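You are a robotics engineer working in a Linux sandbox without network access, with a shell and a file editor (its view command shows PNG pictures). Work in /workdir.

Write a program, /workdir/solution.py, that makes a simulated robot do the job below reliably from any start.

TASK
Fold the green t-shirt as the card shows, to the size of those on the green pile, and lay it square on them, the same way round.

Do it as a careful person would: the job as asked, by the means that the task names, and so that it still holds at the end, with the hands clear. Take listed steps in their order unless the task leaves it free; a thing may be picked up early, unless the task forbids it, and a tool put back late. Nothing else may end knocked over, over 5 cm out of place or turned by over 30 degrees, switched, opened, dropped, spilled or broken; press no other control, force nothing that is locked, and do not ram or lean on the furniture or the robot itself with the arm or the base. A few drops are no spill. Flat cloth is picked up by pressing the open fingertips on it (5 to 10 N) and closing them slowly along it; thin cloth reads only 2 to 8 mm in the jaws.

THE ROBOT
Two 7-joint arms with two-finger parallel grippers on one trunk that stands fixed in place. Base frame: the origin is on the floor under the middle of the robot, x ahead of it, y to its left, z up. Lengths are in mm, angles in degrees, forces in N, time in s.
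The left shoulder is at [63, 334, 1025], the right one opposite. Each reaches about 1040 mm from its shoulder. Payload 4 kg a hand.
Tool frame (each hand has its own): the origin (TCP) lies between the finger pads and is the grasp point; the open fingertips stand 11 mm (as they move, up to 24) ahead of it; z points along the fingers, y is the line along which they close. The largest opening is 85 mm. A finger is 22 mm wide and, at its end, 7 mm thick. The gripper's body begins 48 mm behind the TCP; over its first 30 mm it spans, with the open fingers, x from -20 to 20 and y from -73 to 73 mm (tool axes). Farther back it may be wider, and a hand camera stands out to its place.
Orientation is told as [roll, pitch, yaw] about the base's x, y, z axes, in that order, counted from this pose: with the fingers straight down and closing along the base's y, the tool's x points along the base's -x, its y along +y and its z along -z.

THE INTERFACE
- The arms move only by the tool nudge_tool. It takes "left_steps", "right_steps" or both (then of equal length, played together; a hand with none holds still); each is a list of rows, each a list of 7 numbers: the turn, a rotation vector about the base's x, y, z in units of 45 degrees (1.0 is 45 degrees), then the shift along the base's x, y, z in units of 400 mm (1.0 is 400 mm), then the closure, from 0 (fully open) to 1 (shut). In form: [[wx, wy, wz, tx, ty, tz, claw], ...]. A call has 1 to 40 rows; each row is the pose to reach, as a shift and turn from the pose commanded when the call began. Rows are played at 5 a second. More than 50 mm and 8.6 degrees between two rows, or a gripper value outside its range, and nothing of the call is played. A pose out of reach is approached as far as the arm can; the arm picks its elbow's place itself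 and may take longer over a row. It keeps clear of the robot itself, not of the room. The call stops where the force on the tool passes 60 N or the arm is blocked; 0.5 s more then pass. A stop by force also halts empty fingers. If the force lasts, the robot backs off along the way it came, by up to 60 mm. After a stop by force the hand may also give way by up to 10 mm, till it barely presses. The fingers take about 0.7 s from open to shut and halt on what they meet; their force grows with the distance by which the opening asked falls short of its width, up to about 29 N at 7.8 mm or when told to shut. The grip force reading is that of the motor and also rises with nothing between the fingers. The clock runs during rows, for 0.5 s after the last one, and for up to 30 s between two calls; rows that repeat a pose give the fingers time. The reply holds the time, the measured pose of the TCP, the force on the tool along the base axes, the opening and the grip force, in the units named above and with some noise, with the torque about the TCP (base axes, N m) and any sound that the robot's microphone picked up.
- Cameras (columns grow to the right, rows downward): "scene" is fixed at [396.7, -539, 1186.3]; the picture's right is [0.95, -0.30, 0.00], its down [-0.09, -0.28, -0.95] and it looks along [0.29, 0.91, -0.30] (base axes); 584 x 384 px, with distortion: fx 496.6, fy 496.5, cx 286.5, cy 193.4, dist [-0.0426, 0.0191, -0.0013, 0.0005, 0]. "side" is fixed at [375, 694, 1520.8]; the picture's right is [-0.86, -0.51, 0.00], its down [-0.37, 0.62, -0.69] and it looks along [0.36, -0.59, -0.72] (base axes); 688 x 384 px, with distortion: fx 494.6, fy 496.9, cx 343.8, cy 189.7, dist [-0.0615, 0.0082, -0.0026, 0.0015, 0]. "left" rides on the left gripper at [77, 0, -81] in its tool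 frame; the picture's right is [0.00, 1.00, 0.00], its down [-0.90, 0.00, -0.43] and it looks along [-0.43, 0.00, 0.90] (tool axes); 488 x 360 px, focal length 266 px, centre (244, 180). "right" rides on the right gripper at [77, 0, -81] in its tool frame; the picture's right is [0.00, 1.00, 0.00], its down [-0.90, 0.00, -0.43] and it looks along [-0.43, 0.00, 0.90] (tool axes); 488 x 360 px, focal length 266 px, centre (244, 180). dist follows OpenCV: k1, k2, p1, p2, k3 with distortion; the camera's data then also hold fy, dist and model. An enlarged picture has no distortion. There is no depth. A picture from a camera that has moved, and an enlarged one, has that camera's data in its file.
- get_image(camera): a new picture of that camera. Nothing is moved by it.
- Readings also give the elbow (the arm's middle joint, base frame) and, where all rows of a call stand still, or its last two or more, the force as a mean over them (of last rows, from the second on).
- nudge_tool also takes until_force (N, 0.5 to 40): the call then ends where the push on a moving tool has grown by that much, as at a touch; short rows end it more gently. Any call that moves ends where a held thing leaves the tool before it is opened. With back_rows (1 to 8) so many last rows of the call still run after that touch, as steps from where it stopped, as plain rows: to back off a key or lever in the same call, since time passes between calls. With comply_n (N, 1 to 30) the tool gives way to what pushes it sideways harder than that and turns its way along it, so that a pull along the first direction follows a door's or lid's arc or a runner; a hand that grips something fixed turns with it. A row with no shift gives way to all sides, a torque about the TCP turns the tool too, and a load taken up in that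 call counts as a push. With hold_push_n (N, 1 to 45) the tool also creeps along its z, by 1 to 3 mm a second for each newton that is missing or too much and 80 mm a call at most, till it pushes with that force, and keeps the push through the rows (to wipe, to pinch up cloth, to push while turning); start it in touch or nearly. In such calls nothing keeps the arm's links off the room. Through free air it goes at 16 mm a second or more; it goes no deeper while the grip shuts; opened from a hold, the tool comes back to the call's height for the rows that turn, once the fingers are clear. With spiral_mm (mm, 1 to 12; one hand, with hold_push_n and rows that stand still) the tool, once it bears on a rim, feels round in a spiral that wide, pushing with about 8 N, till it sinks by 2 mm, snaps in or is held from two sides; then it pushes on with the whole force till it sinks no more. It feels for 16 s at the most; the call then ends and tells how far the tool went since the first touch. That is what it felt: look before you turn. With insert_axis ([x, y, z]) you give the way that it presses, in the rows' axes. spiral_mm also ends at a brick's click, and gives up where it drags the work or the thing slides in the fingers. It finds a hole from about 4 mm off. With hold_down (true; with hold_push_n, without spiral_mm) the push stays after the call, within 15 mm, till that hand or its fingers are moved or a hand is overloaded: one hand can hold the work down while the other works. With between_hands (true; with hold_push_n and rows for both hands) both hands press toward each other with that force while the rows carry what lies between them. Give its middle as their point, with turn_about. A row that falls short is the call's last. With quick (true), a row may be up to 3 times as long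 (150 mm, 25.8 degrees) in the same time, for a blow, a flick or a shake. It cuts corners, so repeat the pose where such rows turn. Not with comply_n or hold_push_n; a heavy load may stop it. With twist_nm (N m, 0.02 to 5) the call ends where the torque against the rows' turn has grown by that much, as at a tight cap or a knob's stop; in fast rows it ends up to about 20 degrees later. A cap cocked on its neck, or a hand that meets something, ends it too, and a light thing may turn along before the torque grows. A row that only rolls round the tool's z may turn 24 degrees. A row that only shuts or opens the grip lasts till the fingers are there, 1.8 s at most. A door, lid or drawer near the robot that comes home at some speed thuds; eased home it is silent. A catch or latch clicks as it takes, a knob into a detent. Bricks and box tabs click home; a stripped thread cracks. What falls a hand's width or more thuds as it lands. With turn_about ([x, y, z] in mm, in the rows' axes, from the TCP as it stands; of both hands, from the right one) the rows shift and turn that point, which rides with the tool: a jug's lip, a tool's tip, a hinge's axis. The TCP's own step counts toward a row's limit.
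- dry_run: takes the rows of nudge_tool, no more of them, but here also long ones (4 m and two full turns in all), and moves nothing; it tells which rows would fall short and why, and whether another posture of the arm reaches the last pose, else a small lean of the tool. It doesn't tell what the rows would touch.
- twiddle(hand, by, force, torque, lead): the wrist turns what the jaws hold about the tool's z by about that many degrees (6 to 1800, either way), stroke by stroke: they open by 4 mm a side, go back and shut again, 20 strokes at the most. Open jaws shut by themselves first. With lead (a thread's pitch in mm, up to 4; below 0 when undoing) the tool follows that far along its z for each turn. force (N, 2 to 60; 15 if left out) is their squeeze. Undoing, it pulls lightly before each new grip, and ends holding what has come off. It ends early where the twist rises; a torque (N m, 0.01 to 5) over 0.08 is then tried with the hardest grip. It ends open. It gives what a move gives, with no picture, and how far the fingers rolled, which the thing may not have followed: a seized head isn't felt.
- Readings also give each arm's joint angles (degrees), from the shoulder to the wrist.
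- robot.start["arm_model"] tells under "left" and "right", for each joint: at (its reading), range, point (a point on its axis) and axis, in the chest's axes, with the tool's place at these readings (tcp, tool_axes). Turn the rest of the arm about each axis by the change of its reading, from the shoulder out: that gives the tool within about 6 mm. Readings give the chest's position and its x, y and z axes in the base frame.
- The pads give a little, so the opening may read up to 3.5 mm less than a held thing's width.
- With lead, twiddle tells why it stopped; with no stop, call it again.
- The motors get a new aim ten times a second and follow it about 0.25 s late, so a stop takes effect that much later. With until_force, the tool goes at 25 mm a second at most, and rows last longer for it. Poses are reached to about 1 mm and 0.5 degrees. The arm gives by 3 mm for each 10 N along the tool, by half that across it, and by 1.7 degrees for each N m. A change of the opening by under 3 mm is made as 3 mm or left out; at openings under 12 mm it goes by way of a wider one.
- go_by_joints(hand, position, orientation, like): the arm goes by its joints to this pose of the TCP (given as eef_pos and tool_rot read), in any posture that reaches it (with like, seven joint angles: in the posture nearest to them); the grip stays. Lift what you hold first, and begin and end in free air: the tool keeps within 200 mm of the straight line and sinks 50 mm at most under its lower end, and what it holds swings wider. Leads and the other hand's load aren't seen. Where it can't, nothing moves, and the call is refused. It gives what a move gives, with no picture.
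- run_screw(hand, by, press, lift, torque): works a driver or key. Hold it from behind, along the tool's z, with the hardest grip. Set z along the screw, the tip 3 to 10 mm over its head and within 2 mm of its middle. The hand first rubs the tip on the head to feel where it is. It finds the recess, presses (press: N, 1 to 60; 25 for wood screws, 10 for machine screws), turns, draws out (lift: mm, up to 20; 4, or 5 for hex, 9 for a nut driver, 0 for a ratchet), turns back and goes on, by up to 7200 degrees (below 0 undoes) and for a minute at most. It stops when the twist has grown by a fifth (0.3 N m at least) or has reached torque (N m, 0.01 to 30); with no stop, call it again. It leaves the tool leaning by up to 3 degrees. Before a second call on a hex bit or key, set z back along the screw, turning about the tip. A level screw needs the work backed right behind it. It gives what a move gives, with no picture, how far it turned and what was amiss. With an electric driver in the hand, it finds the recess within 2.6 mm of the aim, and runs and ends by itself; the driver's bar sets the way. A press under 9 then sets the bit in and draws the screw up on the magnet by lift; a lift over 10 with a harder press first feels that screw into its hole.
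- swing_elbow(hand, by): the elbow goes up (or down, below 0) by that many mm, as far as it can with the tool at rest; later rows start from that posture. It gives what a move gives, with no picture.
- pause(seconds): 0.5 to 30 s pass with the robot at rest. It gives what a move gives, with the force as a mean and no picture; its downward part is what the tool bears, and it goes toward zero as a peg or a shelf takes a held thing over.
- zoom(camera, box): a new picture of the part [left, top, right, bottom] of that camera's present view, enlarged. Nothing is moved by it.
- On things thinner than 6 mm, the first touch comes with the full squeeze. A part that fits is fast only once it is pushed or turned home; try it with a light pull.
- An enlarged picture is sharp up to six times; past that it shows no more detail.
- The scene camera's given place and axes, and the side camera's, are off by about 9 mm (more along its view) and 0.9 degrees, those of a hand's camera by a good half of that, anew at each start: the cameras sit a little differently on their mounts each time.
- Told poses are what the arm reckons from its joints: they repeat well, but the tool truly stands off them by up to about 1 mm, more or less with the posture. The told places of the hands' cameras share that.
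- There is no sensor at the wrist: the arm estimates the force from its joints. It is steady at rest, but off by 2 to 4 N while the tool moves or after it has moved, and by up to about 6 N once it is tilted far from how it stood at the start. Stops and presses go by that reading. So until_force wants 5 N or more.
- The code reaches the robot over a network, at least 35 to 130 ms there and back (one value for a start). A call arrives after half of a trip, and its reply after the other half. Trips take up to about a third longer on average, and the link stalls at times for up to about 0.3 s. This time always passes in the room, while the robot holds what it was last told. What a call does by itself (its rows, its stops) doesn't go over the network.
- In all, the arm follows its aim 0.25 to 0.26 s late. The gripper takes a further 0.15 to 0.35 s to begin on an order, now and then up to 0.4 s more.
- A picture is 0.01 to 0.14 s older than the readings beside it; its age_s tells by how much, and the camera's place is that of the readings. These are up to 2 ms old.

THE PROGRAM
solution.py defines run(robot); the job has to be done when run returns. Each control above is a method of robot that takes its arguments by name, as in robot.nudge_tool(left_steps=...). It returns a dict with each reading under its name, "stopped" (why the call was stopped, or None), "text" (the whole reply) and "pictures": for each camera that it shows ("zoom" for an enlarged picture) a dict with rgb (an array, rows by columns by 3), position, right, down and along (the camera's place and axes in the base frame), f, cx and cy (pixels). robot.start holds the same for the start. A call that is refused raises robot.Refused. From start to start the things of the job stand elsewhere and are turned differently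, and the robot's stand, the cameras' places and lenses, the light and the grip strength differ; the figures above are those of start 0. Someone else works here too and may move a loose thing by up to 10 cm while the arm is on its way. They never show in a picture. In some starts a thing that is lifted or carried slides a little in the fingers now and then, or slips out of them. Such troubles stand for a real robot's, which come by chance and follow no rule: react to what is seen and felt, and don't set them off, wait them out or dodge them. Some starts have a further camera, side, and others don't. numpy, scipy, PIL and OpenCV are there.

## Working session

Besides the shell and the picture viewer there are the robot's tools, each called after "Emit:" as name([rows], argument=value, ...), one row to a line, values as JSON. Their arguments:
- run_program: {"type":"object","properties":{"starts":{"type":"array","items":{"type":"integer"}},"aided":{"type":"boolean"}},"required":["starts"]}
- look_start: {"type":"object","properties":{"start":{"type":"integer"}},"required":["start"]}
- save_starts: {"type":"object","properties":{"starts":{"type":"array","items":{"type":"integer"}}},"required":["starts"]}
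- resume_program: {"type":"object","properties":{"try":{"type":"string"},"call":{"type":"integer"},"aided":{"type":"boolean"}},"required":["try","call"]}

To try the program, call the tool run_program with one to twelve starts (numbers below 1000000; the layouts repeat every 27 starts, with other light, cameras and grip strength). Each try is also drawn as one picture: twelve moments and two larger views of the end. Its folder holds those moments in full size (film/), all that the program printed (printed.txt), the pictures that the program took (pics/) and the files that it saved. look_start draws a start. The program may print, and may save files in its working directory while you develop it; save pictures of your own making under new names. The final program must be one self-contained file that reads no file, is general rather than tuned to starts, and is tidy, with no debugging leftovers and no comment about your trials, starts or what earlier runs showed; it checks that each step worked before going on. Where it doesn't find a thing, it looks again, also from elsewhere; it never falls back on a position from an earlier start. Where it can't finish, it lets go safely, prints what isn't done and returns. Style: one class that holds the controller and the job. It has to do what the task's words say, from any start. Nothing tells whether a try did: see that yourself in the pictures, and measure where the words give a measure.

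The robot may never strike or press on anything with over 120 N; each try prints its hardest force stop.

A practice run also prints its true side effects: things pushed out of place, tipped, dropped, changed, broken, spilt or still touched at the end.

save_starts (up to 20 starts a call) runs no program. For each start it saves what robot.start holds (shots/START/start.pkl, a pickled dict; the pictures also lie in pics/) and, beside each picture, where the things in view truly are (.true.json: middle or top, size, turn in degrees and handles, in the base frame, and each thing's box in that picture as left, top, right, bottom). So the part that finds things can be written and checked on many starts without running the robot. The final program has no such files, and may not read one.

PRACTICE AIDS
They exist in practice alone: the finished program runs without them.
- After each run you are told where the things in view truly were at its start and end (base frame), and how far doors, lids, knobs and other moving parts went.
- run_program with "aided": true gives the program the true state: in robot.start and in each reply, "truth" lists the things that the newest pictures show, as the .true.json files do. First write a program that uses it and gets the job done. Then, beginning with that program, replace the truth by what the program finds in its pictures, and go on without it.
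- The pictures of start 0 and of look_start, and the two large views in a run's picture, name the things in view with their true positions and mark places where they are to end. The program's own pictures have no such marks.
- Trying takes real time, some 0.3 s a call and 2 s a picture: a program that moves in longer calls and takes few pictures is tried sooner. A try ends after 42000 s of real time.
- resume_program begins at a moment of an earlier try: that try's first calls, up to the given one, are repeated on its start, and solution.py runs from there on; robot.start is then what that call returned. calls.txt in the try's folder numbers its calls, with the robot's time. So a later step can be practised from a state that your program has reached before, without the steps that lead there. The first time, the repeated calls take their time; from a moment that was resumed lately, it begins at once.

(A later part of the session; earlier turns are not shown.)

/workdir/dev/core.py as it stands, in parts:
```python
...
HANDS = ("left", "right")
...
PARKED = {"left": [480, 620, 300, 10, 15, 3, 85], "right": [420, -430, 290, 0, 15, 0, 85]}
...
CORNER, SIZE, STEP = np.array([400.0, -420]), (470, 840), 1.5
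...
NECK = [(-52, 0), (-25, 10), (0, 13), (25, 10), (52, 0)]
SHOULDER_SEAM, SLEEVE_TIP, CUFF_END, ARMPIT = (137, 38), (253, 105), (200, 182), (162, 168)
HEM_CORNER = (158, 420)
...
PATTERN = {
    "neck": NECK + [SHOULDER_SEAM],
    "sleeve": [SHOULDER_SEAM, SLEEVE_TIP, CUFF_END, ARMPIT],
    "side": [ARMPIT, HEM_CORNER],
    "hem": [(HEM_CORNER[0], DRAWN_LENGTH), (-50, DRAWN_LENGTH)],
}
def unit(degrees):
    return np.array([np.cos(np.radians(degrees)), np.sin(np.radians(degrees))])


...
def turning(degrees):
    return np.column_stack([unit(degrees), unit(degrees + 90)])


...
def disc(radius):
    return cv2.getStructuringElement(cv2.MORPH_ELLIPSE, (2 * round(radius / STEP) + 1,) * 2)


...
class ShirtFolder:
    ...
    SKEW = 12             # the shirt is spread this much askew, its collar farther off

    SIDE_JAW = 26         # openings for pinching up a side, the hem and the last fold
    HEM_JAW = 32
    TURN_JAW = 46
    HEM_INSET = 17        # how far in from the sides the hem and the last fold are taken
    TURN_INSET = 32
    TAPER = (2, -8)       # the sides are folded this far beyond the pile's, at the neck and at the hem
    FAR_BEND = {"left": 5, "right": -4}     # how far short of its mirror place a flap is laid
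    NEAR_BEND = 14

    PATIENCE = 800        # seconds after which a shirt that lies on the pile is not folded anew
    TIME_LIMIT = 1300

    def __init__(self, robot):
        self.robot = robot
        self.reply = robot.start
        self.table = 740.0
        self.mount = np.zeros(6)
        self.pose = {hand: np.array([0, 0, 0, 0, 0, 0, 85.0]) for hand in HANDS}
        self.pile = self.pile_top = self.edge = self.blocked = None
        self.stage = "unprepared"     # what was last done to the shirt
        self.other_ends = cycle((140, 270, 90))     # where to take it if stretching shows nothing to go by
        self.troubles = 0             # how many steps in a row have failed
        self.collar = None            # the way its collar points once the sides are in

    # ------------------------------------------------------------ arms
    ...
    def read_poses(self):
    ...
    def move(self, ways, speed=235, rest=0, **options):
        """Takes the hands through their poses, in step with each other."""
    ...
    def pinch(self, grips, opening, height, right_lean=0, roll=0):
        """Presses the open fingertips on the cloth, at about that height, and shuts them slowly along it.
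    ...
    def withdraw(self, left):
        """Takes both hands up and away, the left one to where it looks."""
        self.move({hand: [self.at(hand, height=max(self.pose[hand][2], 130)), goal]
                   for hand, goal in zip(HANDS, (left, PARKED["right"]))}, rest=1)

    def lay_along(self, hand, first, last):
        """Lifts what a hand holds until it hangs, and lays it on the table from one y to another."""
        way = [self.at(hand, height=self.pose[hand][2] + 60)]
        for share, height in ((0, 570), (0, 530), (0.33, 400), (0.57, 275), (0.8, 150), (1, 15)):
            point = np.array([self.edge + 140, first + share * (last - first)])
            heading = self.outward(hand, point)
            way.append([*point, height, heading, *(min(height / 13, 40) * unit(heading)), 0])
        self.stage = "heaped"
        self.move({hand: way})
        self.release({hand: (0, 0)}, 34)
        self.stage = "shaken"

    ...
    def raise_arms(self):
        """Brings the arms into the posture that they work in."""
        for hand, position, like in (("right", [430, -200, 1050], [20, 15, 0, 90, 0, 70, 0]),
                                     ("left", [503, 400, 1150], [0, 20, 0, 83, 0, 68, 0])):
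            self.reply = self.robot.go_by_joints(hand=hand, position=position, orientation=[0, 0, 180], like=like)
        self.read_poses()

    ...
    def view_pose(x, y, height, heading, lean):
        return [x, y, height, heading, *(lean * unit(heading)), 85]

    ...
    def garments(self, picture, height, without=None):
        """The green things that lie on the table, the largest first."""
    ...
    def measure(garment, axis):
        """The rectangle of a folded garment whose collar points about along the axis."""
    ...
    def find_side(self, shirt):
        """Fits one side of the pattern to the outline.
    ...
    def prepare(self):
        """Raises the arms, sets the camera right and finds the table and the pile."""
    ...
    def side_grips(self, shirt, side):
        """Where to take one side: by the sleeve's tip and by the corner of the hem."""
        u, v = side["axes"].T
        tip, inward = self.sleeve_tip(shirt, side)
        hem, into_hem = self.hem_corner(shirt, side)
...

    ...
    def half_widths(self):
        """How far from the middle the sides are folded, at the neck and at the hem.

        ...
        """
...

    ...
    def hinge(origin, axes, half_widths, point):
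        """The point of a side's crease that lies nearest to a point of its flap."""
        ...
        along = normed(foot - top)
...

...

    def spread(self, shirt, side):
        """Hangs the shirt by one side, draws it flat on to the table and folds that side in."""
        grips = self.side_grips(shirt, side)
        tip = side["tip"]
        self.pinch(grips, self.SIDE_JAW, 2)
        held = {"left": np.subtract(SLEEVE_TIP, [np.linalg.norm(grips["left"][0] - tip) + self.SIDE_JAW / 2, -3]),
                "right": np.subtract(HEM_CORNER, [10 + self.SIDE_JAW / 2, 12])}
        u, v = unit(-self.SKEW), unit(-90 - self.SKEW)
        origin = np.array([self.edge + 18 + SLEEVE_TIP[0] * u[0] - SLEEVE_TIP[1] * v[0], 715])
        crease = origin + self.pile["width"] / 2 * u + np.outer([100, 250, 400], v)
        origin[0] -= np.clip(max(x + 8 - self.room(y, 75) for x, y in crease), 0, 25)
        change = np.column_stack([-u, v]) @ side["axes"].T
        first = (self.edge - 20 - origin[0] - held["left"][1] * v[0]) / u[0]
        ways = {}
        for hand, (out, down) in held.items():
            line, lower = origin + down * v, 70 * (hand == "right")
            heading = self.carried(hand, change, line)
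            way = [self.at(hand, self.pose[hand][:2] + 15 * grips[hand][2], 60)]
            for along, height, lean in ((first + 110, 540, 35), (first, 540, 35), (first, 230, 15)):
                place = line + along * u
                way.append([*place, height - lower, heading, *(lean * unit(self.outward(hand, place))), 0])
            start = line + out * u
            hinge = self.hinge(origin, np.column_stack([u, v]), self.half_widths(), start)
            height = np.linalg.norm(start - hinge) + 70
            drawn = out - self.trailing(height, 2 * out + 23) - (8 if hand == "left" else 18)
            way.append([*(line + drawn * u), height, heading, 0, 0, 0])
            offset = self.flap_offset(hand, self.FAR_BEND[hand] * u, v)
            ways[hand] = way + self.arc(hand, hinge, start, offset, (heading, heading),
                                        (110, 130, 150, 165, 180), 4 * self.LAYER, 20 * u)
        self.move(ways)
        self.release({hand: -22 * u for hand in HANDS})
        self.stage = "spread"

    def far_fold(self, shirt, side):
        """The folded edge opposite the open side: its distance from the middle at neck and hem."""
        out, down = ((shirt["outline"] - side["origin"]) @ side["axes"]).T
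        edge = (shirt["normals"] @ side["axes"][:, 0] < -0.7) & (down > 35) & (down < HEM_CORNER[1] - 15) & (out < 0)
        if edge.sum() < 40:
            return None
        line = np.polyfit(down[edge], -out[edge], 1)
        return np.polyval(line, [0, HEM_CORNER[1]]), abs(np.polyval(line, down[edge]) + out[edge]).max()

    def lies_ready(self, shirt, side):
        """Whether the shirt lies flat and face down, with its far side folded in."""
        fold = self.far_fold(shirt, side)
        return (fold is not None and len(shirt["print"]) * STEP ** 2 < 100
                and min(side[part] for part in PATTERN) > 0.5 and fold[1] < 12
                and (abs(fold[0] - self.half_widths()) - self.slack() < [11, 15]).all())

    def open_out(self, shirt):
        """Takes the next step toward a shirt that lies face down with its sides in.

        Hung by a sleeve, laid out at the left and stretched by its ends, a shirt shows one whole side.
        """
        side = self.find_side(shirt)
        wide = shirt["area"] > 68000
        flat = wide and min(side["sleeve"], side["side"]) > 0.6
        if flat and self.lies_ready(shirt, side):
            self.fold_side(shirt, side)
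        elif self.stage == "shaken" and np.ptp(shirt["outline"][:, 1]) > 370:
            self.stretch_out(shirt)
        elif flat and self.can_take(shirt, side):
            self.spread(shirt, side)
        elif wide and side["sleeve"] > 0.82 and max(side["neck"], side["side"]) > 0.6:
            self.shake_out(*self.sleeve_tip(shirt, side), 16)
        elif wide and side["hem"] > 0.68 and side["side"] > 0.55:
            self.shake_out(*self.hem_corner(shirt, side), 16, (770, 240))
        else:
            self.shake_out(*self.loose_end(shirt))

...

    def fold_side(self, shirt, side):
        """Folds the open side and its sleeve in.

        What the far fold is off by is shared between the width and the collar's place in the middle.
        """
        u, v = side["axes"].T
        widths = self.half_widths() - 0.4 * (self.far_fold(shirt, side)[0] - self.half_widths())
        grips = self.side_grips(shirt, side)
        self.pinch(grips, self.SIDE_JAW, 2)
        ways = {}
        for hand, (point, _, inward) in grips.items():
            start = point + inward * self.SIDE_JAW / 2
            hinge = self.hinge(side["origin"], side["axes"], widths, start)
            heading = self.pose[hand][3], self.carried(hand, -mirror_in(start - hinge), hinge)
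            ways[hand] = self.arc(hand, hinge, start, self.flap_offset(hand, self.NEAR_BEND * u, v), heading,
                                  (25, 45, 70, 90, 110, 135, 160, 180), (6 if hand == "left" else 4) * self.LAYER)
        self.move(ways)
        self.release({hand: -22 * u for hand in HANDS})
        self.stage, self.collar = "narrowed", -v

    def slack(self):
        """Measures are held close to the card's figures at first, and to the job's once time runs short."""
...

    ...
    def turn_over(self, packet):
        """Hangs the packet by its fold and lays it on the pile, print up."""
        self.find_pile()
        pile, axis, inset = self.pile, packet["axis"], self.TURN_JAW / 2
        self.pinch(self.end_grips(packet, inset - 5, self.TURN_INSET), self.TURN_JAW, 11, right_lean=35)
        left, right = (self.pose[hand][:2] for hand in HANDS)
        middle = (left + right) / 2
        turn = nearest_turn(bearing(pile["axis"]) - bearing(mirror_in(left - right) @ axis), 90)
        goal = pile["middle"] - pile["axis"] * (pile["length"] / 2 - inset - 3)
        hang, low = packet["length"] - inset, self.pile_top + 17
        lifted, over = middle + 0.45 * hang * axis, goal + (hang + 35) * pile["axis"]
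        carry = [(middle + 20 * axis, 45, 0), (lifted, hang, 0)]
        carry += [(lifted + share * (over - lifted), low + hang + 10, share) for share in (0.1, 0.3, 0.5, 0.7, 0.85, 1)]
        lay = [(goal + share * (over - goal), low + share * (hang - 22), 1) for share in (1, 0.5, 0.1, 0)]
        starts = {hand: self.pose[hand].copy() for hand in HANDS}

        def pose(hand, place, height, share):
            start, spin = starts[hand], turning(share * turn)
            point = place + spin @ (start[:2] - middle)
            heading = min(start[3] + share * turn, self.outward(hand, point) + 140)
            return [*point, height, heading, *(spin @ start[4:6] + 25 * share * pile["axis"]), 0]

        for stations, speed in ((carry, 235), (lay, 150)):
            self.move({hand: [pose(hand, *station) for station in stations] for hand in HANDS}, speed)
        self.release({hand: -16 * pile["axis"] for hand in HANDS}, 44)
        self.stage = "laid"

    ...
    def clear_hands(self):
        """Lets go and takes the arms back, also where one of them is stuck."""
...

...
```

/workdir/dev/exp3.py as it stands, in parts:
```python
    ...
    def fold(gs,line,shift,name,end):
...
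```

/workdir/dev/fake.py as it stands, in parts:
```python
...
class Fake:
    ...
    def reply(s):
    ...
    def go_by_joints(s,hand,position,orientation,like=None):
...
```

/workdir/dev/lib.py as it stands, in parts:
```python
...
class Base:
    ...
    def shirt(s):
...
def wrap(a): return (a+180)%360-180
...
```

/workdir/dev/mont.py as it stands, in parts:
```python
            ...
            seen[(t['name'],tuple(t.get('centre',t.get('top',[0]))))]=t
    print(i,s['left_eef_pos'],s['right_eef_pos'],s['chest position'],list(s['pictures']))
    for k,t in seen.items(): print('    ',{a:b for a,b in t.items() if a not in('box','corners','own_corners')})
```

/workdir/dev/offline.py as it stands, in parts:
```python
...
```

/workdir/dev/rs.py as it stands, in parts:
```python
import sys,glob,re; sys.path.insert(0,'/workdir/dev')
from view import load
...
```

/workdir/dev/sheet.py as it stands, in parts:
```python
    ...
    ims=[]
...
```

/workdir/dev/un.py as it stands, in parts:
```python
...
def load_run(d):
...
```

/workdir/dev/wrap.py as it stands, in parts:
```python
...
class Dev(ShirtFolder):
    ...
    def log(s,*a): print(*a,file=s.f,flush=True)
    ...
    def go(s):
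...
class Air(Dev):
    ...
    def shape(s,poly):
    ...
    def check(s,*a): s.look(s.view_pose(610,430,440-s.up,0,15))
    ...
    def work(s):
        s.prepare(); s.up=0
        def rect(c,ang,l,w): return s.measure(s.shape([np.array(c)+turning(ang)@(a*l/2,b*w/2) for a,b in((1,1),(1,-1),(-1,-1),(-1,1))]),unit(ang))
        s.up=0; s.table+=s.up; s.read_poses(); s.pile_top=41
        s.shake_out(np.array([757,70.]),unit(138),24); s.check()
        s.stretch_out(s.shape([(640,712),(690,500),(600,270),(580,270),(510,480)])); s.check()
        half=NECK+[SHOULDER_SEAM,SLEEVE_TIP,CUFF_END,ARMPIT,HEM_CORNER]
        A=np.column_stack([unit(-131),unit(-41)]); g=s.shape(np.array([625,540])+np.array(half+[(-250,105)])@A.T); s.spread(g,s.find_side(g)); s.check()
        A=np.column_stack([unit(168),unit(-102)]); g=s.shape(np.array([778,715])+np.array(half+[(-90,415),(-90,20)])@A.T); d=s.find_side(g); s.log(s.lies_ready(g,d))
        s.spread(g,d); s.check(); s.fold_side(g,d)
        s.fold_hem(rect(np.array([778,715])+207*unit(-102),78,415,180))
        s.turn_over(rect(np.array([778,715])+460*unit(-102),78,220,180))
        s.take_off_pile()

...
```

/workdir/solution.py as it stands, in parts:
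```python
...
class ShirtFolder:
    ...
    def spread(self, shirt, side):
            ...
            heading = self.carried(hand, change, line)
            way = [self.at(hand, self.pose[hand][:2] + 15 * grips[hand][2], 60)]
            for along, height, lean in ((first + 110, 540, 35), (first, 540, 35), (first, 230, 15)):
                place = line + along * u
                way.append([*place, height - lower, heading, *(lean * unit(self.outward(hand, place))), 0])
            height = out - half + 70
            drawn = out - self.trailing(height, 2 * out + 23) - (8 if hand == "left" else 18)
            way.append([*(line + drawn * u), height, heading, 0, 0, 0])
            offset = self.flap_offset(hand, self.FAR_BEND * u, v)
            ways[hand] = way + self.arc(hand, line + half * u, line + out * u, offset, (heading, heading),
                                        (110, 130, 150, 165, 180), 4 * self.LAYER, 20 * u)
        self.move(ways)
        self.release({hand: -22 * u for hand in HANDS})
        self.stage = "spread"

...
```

```bash
cd /workdir; python3 - <<'E'
p='dev/core.py'; s=open(p).read()
def rep(a,b):
    global s
    assert s.count(a)==1,(s.count(a),a); s=s.replace(a,b)
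rep('''    FAR_BEND = {"left": 5, "right": -4}     # how far short of its mirror place a flap is laid
    NEAR_BEND = 14
''','''    FAR_BEND = 3          # how far short of its mirror place a flap is laid
    NEAR_BEND = 14
''')
rep('''        self.collar = None            # the way its collar points once the sides are in
''','''        self.trim = np.zeros(2)       # makes up for what the far fold came out too wide or narrow
        self.collar = None            # the way its collar points once the sides are in
''')
rep('''    def spread(self, shirt, side):
        """Hangs the shirt by one side, draws it flat on to the table and folds that side in."""
        grips = self.side_grips(shirt, side)
        tip = side["tip"]
        self.pinch(grips, self.SIDE_JAW, 2)
''','''    def spread(self, shirt, side, fold):
        """Hangs the shirt by one side, draws it flat on to the table and folds that side in."""
        grips = self.side_grips(shirt, side)
        tip = side["tip"]
        self.pinch(grips, self.SIDE_JAW, 2)
        if fold and self.stage == "spread":
            self.trim = np.clip(self.trim - 0.6 * fold["off"], -12, 12)
''')
rep('''self.hinge(origin, np.column_stack([u, v]), self.half_widths(), start)''','''self.hinge(origin, np.column_stack([u, v]), self.half_widths() + self.trim, start)''')
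rep('self.FAR_BEND[hand] * u','self.FAR_BEND * u')
a=s.index('    def far_fold(self, shirt, side):'); b=s.index('    def open_out(self, shirt):')
s=s[:a]+'''    def far_fold(self, shirt, side):
        """The crease opposite the open side, or None unless the shirt lies flat and face down.

        Gives how far it is off its place, at the neck and at the hem, and how far it bows.
        """
        out, down = ((shirt["outline"] - side["origin"]) @ side["axes"]).T
        edge = (shirt["normals"] @ side["axes"][:, 0] < -0.7) & (down > 35) & (down < HEM_CORNER[1] - 15) & (out < 0)
        if edge.sum() < 40 or len(shirt["print"]) * STEP ** 2 > 100 or min(side[part] for part in PATTERN) < 0.5:
            return None
        widths = -out[edge] - self.LAYER     # a raised edge is seen too far out
        line = np.polyfit(down[edge], widths, 1)
        return {"off": np.polyval(line, [0, HEM_CORNER[1]]) - self.half_widths(),
                "bow": abs(np.polyval(line, down[edge]) - widths).max()}

'''+s[b:]
rep('''        if flat and self.lies_ready(shirt, side):
            self.fold_side(shirt, side)
''','''        fold = self.far_fold(shirt, side) if flat else None
        if fold and (np.abs([*fold["off"], fold["bow"]]) < np.add([12, 15, 12], self.slack())).all():
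            self.fold_side(shirt, side, fold)
''')
rep('            self.spread(shirt, side)\n','            self.spread(shirt, side, fold)\n')
rep('def fold_side(self, shirt, side):','def fold_side(self, shirt, side, fold):')
rep('''self.half_widths() - 0.4 * (self.far_fold(shirt, side)[0] - self.half_widths())''','''self.half_widths() - 0.4 * fold["off"]''')
rep('''(pile["length"] / 2 - inset - 3)''','''(pile["length"] / 2 - inset - 6)''')
open(p,'w').write(s)

p='dev/wrap.py'; s=open(p).read()
rep("s.spread(g,s.find_side(g))","s.spread(g,s.find_side(g),None)")
rep("s.log(s.lies_ready(g,d))","s.log(s.far_fold(g,d))")
rep("s.spread(g,d); s.check(); s.fold_side(g,d)","s.spread(g,d,s.far_fold(g,d)); s.check(); s.fold_side(g,d,{'off':np.zeros(2)})")
s+='''
class Drift(Air):
    """many spreads in the air; logs the parked postures"""
    n=9
    def joints(s,t): s.log('JOINTS',t,s.reply['time'],s.reply['left_joint angles'],s.reply['right_joint angles'])
    def work(s):
        s.prepare(); s.up=0; s.pile_top=41
        def rect(c,ang,l,w): return s.measure(s.shape([np.array(c)+turning(ang)@(a*l/2,b*w/2) for a,b in((1,1),(1,-1),(-1,-1),(-1,1))]),unit(ang))
        s.table+=s.lift; s.read_poses(); s.check(); s.joints('start')
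        half=NECK+[SHOULDER_SEAM,SLEEVE_TIP,CUFF_END,ARMPIT,HEM_CORNER]
        A=np.column_stack([unit(168),unit(-102)]); g=s.shape(np.array([778,715])+np.array(half+[(-90,415),(-90,20)])@A.T); d=s.find_side(g)
        for i in range(s.n):
            try: s.spread(g,d,None)
            except RuntimeError as e: s.log('TROUBLE',e); s.joints('trouble'); s.clear_hands()
            s.check(); s.joints(i)
'''
open(p,'w').write(s)
E
python3 dev/offline.py 2; grep -c Traceback /tmp/off/log.txt; awk 'length>120' dev/core.py; tail -5 runs/016_start*/solution.py | head -30; grep -n "up\b\|table" runs/016_start*/solution.py | head
```

```text
2.749401092529297
0
runs/016_start0/solution.py:8:        s.raise_arms(); s.table=740+75; s.read_poses(); s.pile_top=41; s.edge=495; s.mount=np.zeros(6)
runs/016_start1/solution.py:8:        s.raise_arms(); s.table=740+75; s.read_poses(); s.pile_top=41; s.edge=495; s.mount=np.zeros(6)
runs/016_start2/solution.py:8:        s.raise_arms(); s.table=740+75; s.read_poses(); s.pile_top=41; s.edge=495; s.mount=np.zeros(6)
runs/016_start3/solution.py:8:        s.raise_arms(); s.table=740+75; s.read_poses(); s.pile_top=41; s.edge=495; s.mount=np.zeros(6)
runs/016_start4/solution.py:8:        s.raise_arms(); s.table=740+75; s.read_poses(); s.pile_top=41; s.edge=495; s.mount=np.zeros(6)
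runs/016_start5/solution.py:8:        s.raise_arms(); s.table=740+75; s.read_poses(); s.pile_top=41; s.edge=495; s.mount=np.zeros(6)tail: option used in invalid context -- 5
```

```bash
cd /workdir; cat > solution.py <<'E'
import sys; sys.path.insert(0,'/workdir/dev')
from wrap import *
class D(Drift):
    posture=None
    def check(s,*a):
        s.withdraw(s.view_pose(610,430,440,0,15))
        if s.mode==0: return
        s.joints('  before')
        a=s.reply['right_joint angles']
        if s.posture is None: s.posture=a
        if np.abs(np.subtract(a,s.posture)).max()>25:
            s.log('RESET')
            if s.mode==1: s.raise_arms(); s.withdraw(s.view_pose(610,430,440,0,15))
            else:
                s.reply=s.robot.go_by_joints(hand='right',position=s.reply['right_eef_pos'],orientation=s.reply['right_tool_rot'],like=s.posture); s.read_poses()
    def prepare(s):
        s.raise_arms(); s.edge=495; s.blocked=np.empty((0,2)); s.pile={'width':180}
    def final(s): pass
def run(robot):
    s=D(robot); s.cap=60; k=int(os.getcwd().split('start')[-1]); s.mode=k%3; s.lift=60; s.n=7; s.go()
E
```

```text
(no output)
```

Emit:
run_program(starts=[0,1,2], aided=true)

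```text
start 0: the program ran to its end; ended at 217 s after 87 calls; force stops 0; side effects: none; picture: runs/020_start0/film.png
truly, at the start (base frame, mm): green t-shirt middle [652.0, 174.0, 766.0], its own corners (two of the hem, then the upper outer ends) [[670.0, 167.0, 741.0], [636.0, 225.0, 741.0], [614.0, 261.0, 745.0], [719.0, 101.0, 741.0]], the middle of its top edge [652.0, 289.0, 741.0], 24% lying open; folded green t-shirt middle [664.0, -128.0, 771.0], turned -84.0 degrees; folded green t-shirt middle [676.0, -120.0, 750.0], turned -87.0 degrees
truly, at the end (base frame, mm): green t-shirt middle [652.0, 174.0, 766.0], its own corners (two of the hem, then the upper outer ends) [[670.0, 167.0, 741.0], [636.0, 225.0, 741.0], [614.0, 261.0, 745.0], [719.0, 101.0, 741.0]], the middle of its top edge [652.0, 289.0, 741.0], 24% lying open

start 1: the program ran to its end; ended at 238 s after 96 calls; force stops 0; side effects: none; picture: runs/020_start1/film.png
truly, at the start (base frame, mm): green t-shirt middle [652.0, 174.0, 766.0], its own corners (two of the hem, then the upper outer ends) [[670.0, 167.0, 741.0], [636.0, 225.0, 741.0], [614.0, 261.0, 745.0], [719.0, 101.0, 741.0]], the middle of its top edge [651.0, 289.0, 741.0], 24% lying open; folded green t-shirt middle [646.0, -72.0, 771.0], turned -84.0 degrees; folded green t-shirt middle [658.0, -63.0, 750.0], turned -86.0 degrees
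truly, at the end (base frame, mm): green t-shirt middle [652.0, 174.0, 766.0], its own corners (two of the hem, then the upper outer ends) [[670.0, 167.0, 741.0], [636.0, 225.0, 741.0], [614.0, 261.0, 745.0], [719.0, 101.0, 741.0]], the middle of its top edge [651.0, 289.0, 741.0], 24% lying open

start 2: the program ran to its end; ended at 230 s after 90 calls; force stops 0; side effects: none; picture: runs/020_start2/film.png
truly, at the start (base frame, mm): green t-shirt middle [652.0, 174.0, 766.0], its own corners (two of the hem, then the upper outer ends) [[670.0, 167.0, 741.0], [636.0, 225.0, 741.0], [614.0, 261.0, 745.0], [719.0, 101.0, 741.0]], the middle of its top edge [652.0, 289.0, 741.0], 24% lying open; folded green t-shirt middle [689.0, -126.0, 771.0], turned -75.0 degrees; folded green t-shirt middle [698.0, -113.0, 750.0], turned -77.0 degrees
truly, at the end (base frame, mm): green t-shirt middle [652.0, 174.0, 766.0], its own corners (two of the hem, then the upper outer ends) [[670.0, 167.0, 741.0], [636.0, 225.0, 741.0], [614.0, 261.0, 745.0], [719.0, 101.0, 741.0]], the middle of its top edge [652.0, 289.0, 741.0], 24% lying open
```

```bash
cd /workdir; cp dev/core_018.py solution.py; for k in 0 1 2; do echo == $k; grep -E "JOINTS|RESET|TROUBLE|Traceback|END" runs/020_start$k/log.txt | cut -c1-200; done
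```

```text
== 0
JOINTS start 19.7 [-11.7, 27.4, 1.4, 31.7, -4.2, 102.6, 11.4] [3.8, -2.8, 22.4, 98.3, -4.0, 70.0, 19.5]
JOINTS 0 47.3 [-12.8, 27.4, -1.9, 31.8, -2.2, 102.4, 10.5] [26.5, -4.4, 43.0, 98.9, -1.2, 69.7, 17.2]
JOINTS 1 74.7 [-13.2, 27.3, -3.3, 32.1, -1.0, 102.1, 9.9] [49.1, -7.9, 61.1, 99.0, 3.9, 70.3, 11.9]
JOINTS 2 102.0 [-13.6, 27.7, -4.2, 31.3, -0.6, 102.7, 10.2] [67.5, -16.3, 68.7, 99.4, 15.6, 71.5, -0.8]
JOINTS 3 129.3 [-14.7, 27.5, -7.3, 32.1, 1.4, 102.0, 9.3] [85.1, 9.3, 118.7, 98.8, -16.9, 73.7, 36.0]
JOINTS 4 159.3 [-15.6, 27.4, -9.6, 32.2, 2.6, 101.9, 8.5] [81.0, 11.0, 116.4, 98.7, -18.7, 74.6, 38.1]
JOINTS 5 189.5 [-15.8, 28.2, -11.3, 31.0, 4.0, 103.0, 7.9] [77.6, 12.7, 115.7, 98.9, -21.2, 75.5, 40.9]
JOINTS 6 217.3 [-17.1, 28.2, -14.2, 31.0, 5.7, 102.8, 7.8] [75.3, 14.2, 114.9, 99.0, -22.6, 75.9, 42.2]
END spread
== 1
JOINTS   before 20.0 [-10.9, 27.9, 4.0, 30.6, -5.8, 103.6, 11.9] [5.7, -2.8, 24.5, 98.2, -4.1, 70.1, 19.6]
JOINTS start 20.0 [-10.9, 27.9, 4.0, 30.6, -5.8, 103.6, 11.9] [5.7, -2.8, 24.5, 98.2, -4.1, 70.1, 19.6]
JOINTS   before 47.4 [-12.5, 27.6, -0.5, 31.3, -3.1, 102.9, 10.7] [18.7, -3.5, 36.2, 98.4, -2.6, 70.3, 18.5]
JOINTS 0 47.4 [-12.5, 27.6, -0.5, 31.3, -3.1, 102.9, 10.7] [18.7, -3.5, 36.2, 98.4, -2.6, 70.3, 18.5]
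JOINTS   before 73.8 [-13.2, 28.3, -2.7, 30.1, -1.8, 103.7, 10.5] [46.2, -7.3, 59.2, 99.1, 3.0, 70.0, 13.2]
RESET
JOINTS 1 81.5 [-13.0, 27.7, -2.3, 31.3, -1.9, 102.9, 10.4] [3.7, -2.7, 22.5, 98.1, -4.0, 70.2, 19.7]
JOINTS   before 108.0 [-13.4, 27.5, -3.7, 31.7, -1.1, 102.4, 10.3] [19.7, -3.7, 37.1, 98.4, -2.4, 70.3, 18.1]
JOINTS 2 108.0 [-13.4, 27.5, -3.7, 31.7, -1.1, 102.4, 10.3] [19.7, -3.7, 37.1, 98.4, -2.4, 70.3, 18.1]
JOINTS   before 136.0 [-14.9, 27.7, -7.8, 31.7, 1.6, 102.3, 9.4] [45.7, -6.7, 59.3, 98.8, 2.2, 70.3, 14.0]
RESET
JOINTS 3 143.5 [-11.4, 27.6, 2.3, 31.3, -4.8, 102.9, 11.6] [3.6, -2.7, 22.3, 98.0, -4.1, 70.3, 19.3]
JOINTS   before 172.2 [-12.9, 28.0, -1.4, 30.4, -2.8, 103.5, 10.6] [20.4, -3.8, 37.7, 98.6, -2.3, 69.9, 18.3]
JOINTS 4 172.2 [-12.9, 28.0, -1.4, 30.4, -2.8, 103.5, 10.6] [20.4, -3.8, 37.7, 98.6, -2.3, 69.9, 18.3]
JOINTS   before 201.2 [-13.3, 27.7, -3.2, 31.3, -1.4, 102.9, 10.1] [46.4, -6.1, 60.6, 98.3, 1.6, 70.8, 14.3]
RESET
JOINTS 5 209.7 [-13.3, 27.9, -2.9, 30.8, -1.8, 103.2, 10.5] [4.3, -2.7, 22.6, 97.9, -3.6, 70.5, 19.1]
JOINTS   before 238.5 [-13.5, 27.5, -3.8, 31.7, -0.9, 102.6, 9.9] [19.8, -3.9, 37.0, 98.9, -2.3, 69.7, 18.0]
JOINTS 6 238.5 [-13.5, 27.5, -3.8, 31.7, -0.9, 102.6, 9.9] [19.8, -3.9, 37.0, 98.9, -2.3, 69.7, 18.0]
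END spread
== 2
JOINTS   before 20.3 [-11.9, 27.8, 1.1, 30.6, -4.2, 103.4, 11.5] [6.2, -3.0, 24.4, 98.2, -3.5, 70.2, 18.8]
JOINTS start 20.3 [-11.9, 27.8, 1.1, 30.6, -4.2, 103.4, 11.5] [6.2, -3.0, 24.4, 98.2, -3.5, 70.2, 18.8]
JOINTS   before 47.6 [-13.3, 27.7, -3.1, 31.2, -1.5, 102.8, 10.3] [19.6, -3.9, 36.9, 98.7, -2.4, 69.9, 18.2]
JOINTS 0 47.6 [-13.3, 27.7, -3.1, 31.2, -1.5, 102.8, 10.3] [19.6, -3.9, 36.9, 98.7, -2.4, 69.9, 18.2]
JOINTS   before 75.7 [-14.8, 27.8, -7.3, 31.3, 1.1, 102.7, 9.1] [46.5, -6.9, 59.6, 98.8, 2.8, 70.2, 13.1]
RESET
JOINTS 1 78.3 [-14.8, 27.8, -7.3, 31.3, 1.1, 102.6, 9.1] [9.5, -2.9, 27.6, 98.1, -3.2, 70.4, 18.8]
JOINTS   before 105.8 [-15.2, 27.9, -8.7, 31.2, 2.1, 102.8, 9.0] [19.3, -3.8, 36.9, 98.6, -2.5, 70.1, 18.8]
JOINTS 2 105.8 [-15.2, 27.9, -8.7, 31.2, 2.1, 102.8, 9.0] [19.3, -3.8, 36.9, 98.6, -2.5, 70.1, 18.8]
JOINTS   before 135.1 [-16.3, 28.6, -12.4, 30.1, 4.6, 103.6, 8.2] [47.0, -7.1, 60.4, 98.9, 2.5, 70.0, 13.6]
RESET
JOINTS 3 137.7 [-16.3, 28.6, -12.4, 30.1, 4.6, 103.6, 8.2] [8.6, -2.9, 27.2, 98.2, -3.9, 70.3, 19.8]
JOINTS   before 166.5 [-16.9, 28.0, -13.7, 31.5, 5.3, 102.4, 8.0] [21.1, -3.5, 38.4, 98.1, -2.5, 70.5, 18.2]
JOINTS 4 166.5 [-16.9, 28.0, -13.7, 31.5, 5.3, 102.4, 8.0] [21.1, -3.5, 38.4, 98.1, -2.5, 70.5, 18.2]
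JOINTS   before 198.9 [-17.6, 28.4, -15.7, 31.0, 6.7, 102.7, 7.1] [47.0, -7.2, 60.0, 99.0, 2.9, 69.9, 13.0]
RESET
JOINTS 5 201.6 [-17.6, 28.4, -15.7, 31.0, 6.7, 102.7, 7.1] [5.1, -2.8, 23.6, 98.2, -3.7, 70.1, 19.4]
JOINTS   before 229.8 [-18.0, 28.5, -17.1, 30.9, 7.6, 102.8, 6.9] [20.4, -3.7, 37.6, 98.5, -2.2, 70.1, 17.9]
JOINTS 6 229.8 [-18.0, 28.5, -17.1, 30.9, 7.6, 102.8, 6.9] [20.4, -3.7, 37.6, 98.5, -2.2, 70.1, 17.9]
END spread
```

```bash
cd /workdir; python3 - <<'E'
p='dev/core.py'; s=open(p).read()
def rep(a,b):
    global s
    assert s.count(a)==1,(s.count(a),a); s=s.replace(a,b)
rep('''                   for hand, goal in zip(HANDS, (left, PARKED["right"]))}, rest=1)
''','''                   for hand, goal in zip(HANDS, (left, PARKED["right"]))}, rest=1)
        self.unwind()

    def unwind(self):
        """Gives the parked right arm its first posture back, as its shoulder winds up from move to move."""
        angles = self.reply["right_joint angles"]
        if self.posture is None:
            self.posture = angles
        elif np.abs(np.subtract(angles, self.posture)).max() > 35:
            self.reply = self.robot.go_by_joints(hand="right", position=self.reply["right_eef_pos"],
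                                                 orientation=self.reply["right_tool_rot"], like=self.posture)
            self.read_poses()
''')
rep('''        self.pile = self.pile_top = self.edge = self.blocked = None
''','''        self.posture = self.pile = self.pile_top = self.edge = self.blocked = None
''')
open(p,'w').write(s)
E
python3 dev/offline.py 2; grep -c Traceback /tmp/off/log.txt; tail -5 /tmp/off/log.txt | cut -c1-200; awk 'length>120' dev/core.py; python3 -m pyflakes dev/core.py 2>&1 | head
# replay the decision logic on real survey pictures of earlier tries
python3 - <<'E'
import sys; sys.path.insert(0,'/workdir/dev')
from un import *
for k in (39,43,47):
    s,P=load_run(f'/workdir/runs/018_start{k}'); s.reply={'time':0}
    pile=cv2.dilate(s.pile['mask'],disc(14))>0; out=[]
    for p in P:
        if p['kind']=='all':
            g=s.garments(p,4,pile)[0]; d=s.find_side(g); flat=g['area']>68000 and min(d['sleeve'],d['side'])>.6
            f=s.far_fold(g,d) if flat else None
            out.append((p['name'],bool(flat),f and (np.round(f['off']).tolist(),round(f['bow']))))
    print(k,out)
E
```

```text
1.5890228748321533
0
  #118 t=200.2 real=2 l:[634.5, 700.0, 15.0, 32.6, 1.0, 0.6] F[0, 0, 0] o34.0 j7=0 
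  #119 t=201.6 real=2 l:[634.5, 700.0, 75.0, 32.6, 1.0, 0.6] F[0, 0, 0] o34.0 j7=0 
  #120 t=206.4 real=2 l:[631.9, -84.6, 340.0, -36.3, 20.1, -14.8] F[0, 0, 0] o85.0 j7=0 r:[420.0, -430.0, 290.0, -0.0, 15.0, 0.0] F[0, 0, 0] o85.0 j7=0 
END shaken
  #121 t=209.2 real=2 l:[388.2, -66.1, 150.0, -10.0, 83.7, -14.8] F[0, 0, 0] o85.0 j7=0 r:[420.0, -430.0, 290.0, -0.0, 15.0, 0.0] F[0, 0, 0] o85.0 j7=0 
python3.13: No module named pyflakes
39 [('029', False, None), ('042', False, None), ('056', True, None), ('069', True, None), ('080', True, ([-5.0, 6.0], 9)), ('091', False, None), ('107', False, None)]
43 [('029', False, None), ('041', False, None), ('055', True, None), ('068', True, None), ('079', True, ([-8.0, 5.0], 10)), ('090', True, None), ('101', True, ([-12.0, 12.0], 6)), ('112', True, None), ('123', True, ([-6.0, 9.0], 5)), ('134', False, None), ('148', False, None), ('157', False, None)]
47 [('029', False, None), ('041', False, None), ('055', True, None), ('068', True, None), ('079', True, ([-22.0, 9.0], 6)), ('090', True, None), ('101', True, ([-20.0, 15.0], 8)), ('112', True, None), ('123', True, ([-21.0, -4.0], 6)), ('134', True, None), ('145', True, ([-11.0, -7.0], 10)), ('155', False, None), ('169', False, None), ('178', False, None)]
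```

```bash
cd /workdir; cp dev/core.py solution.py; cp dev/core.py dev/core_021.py
```

```text
(no output)
```

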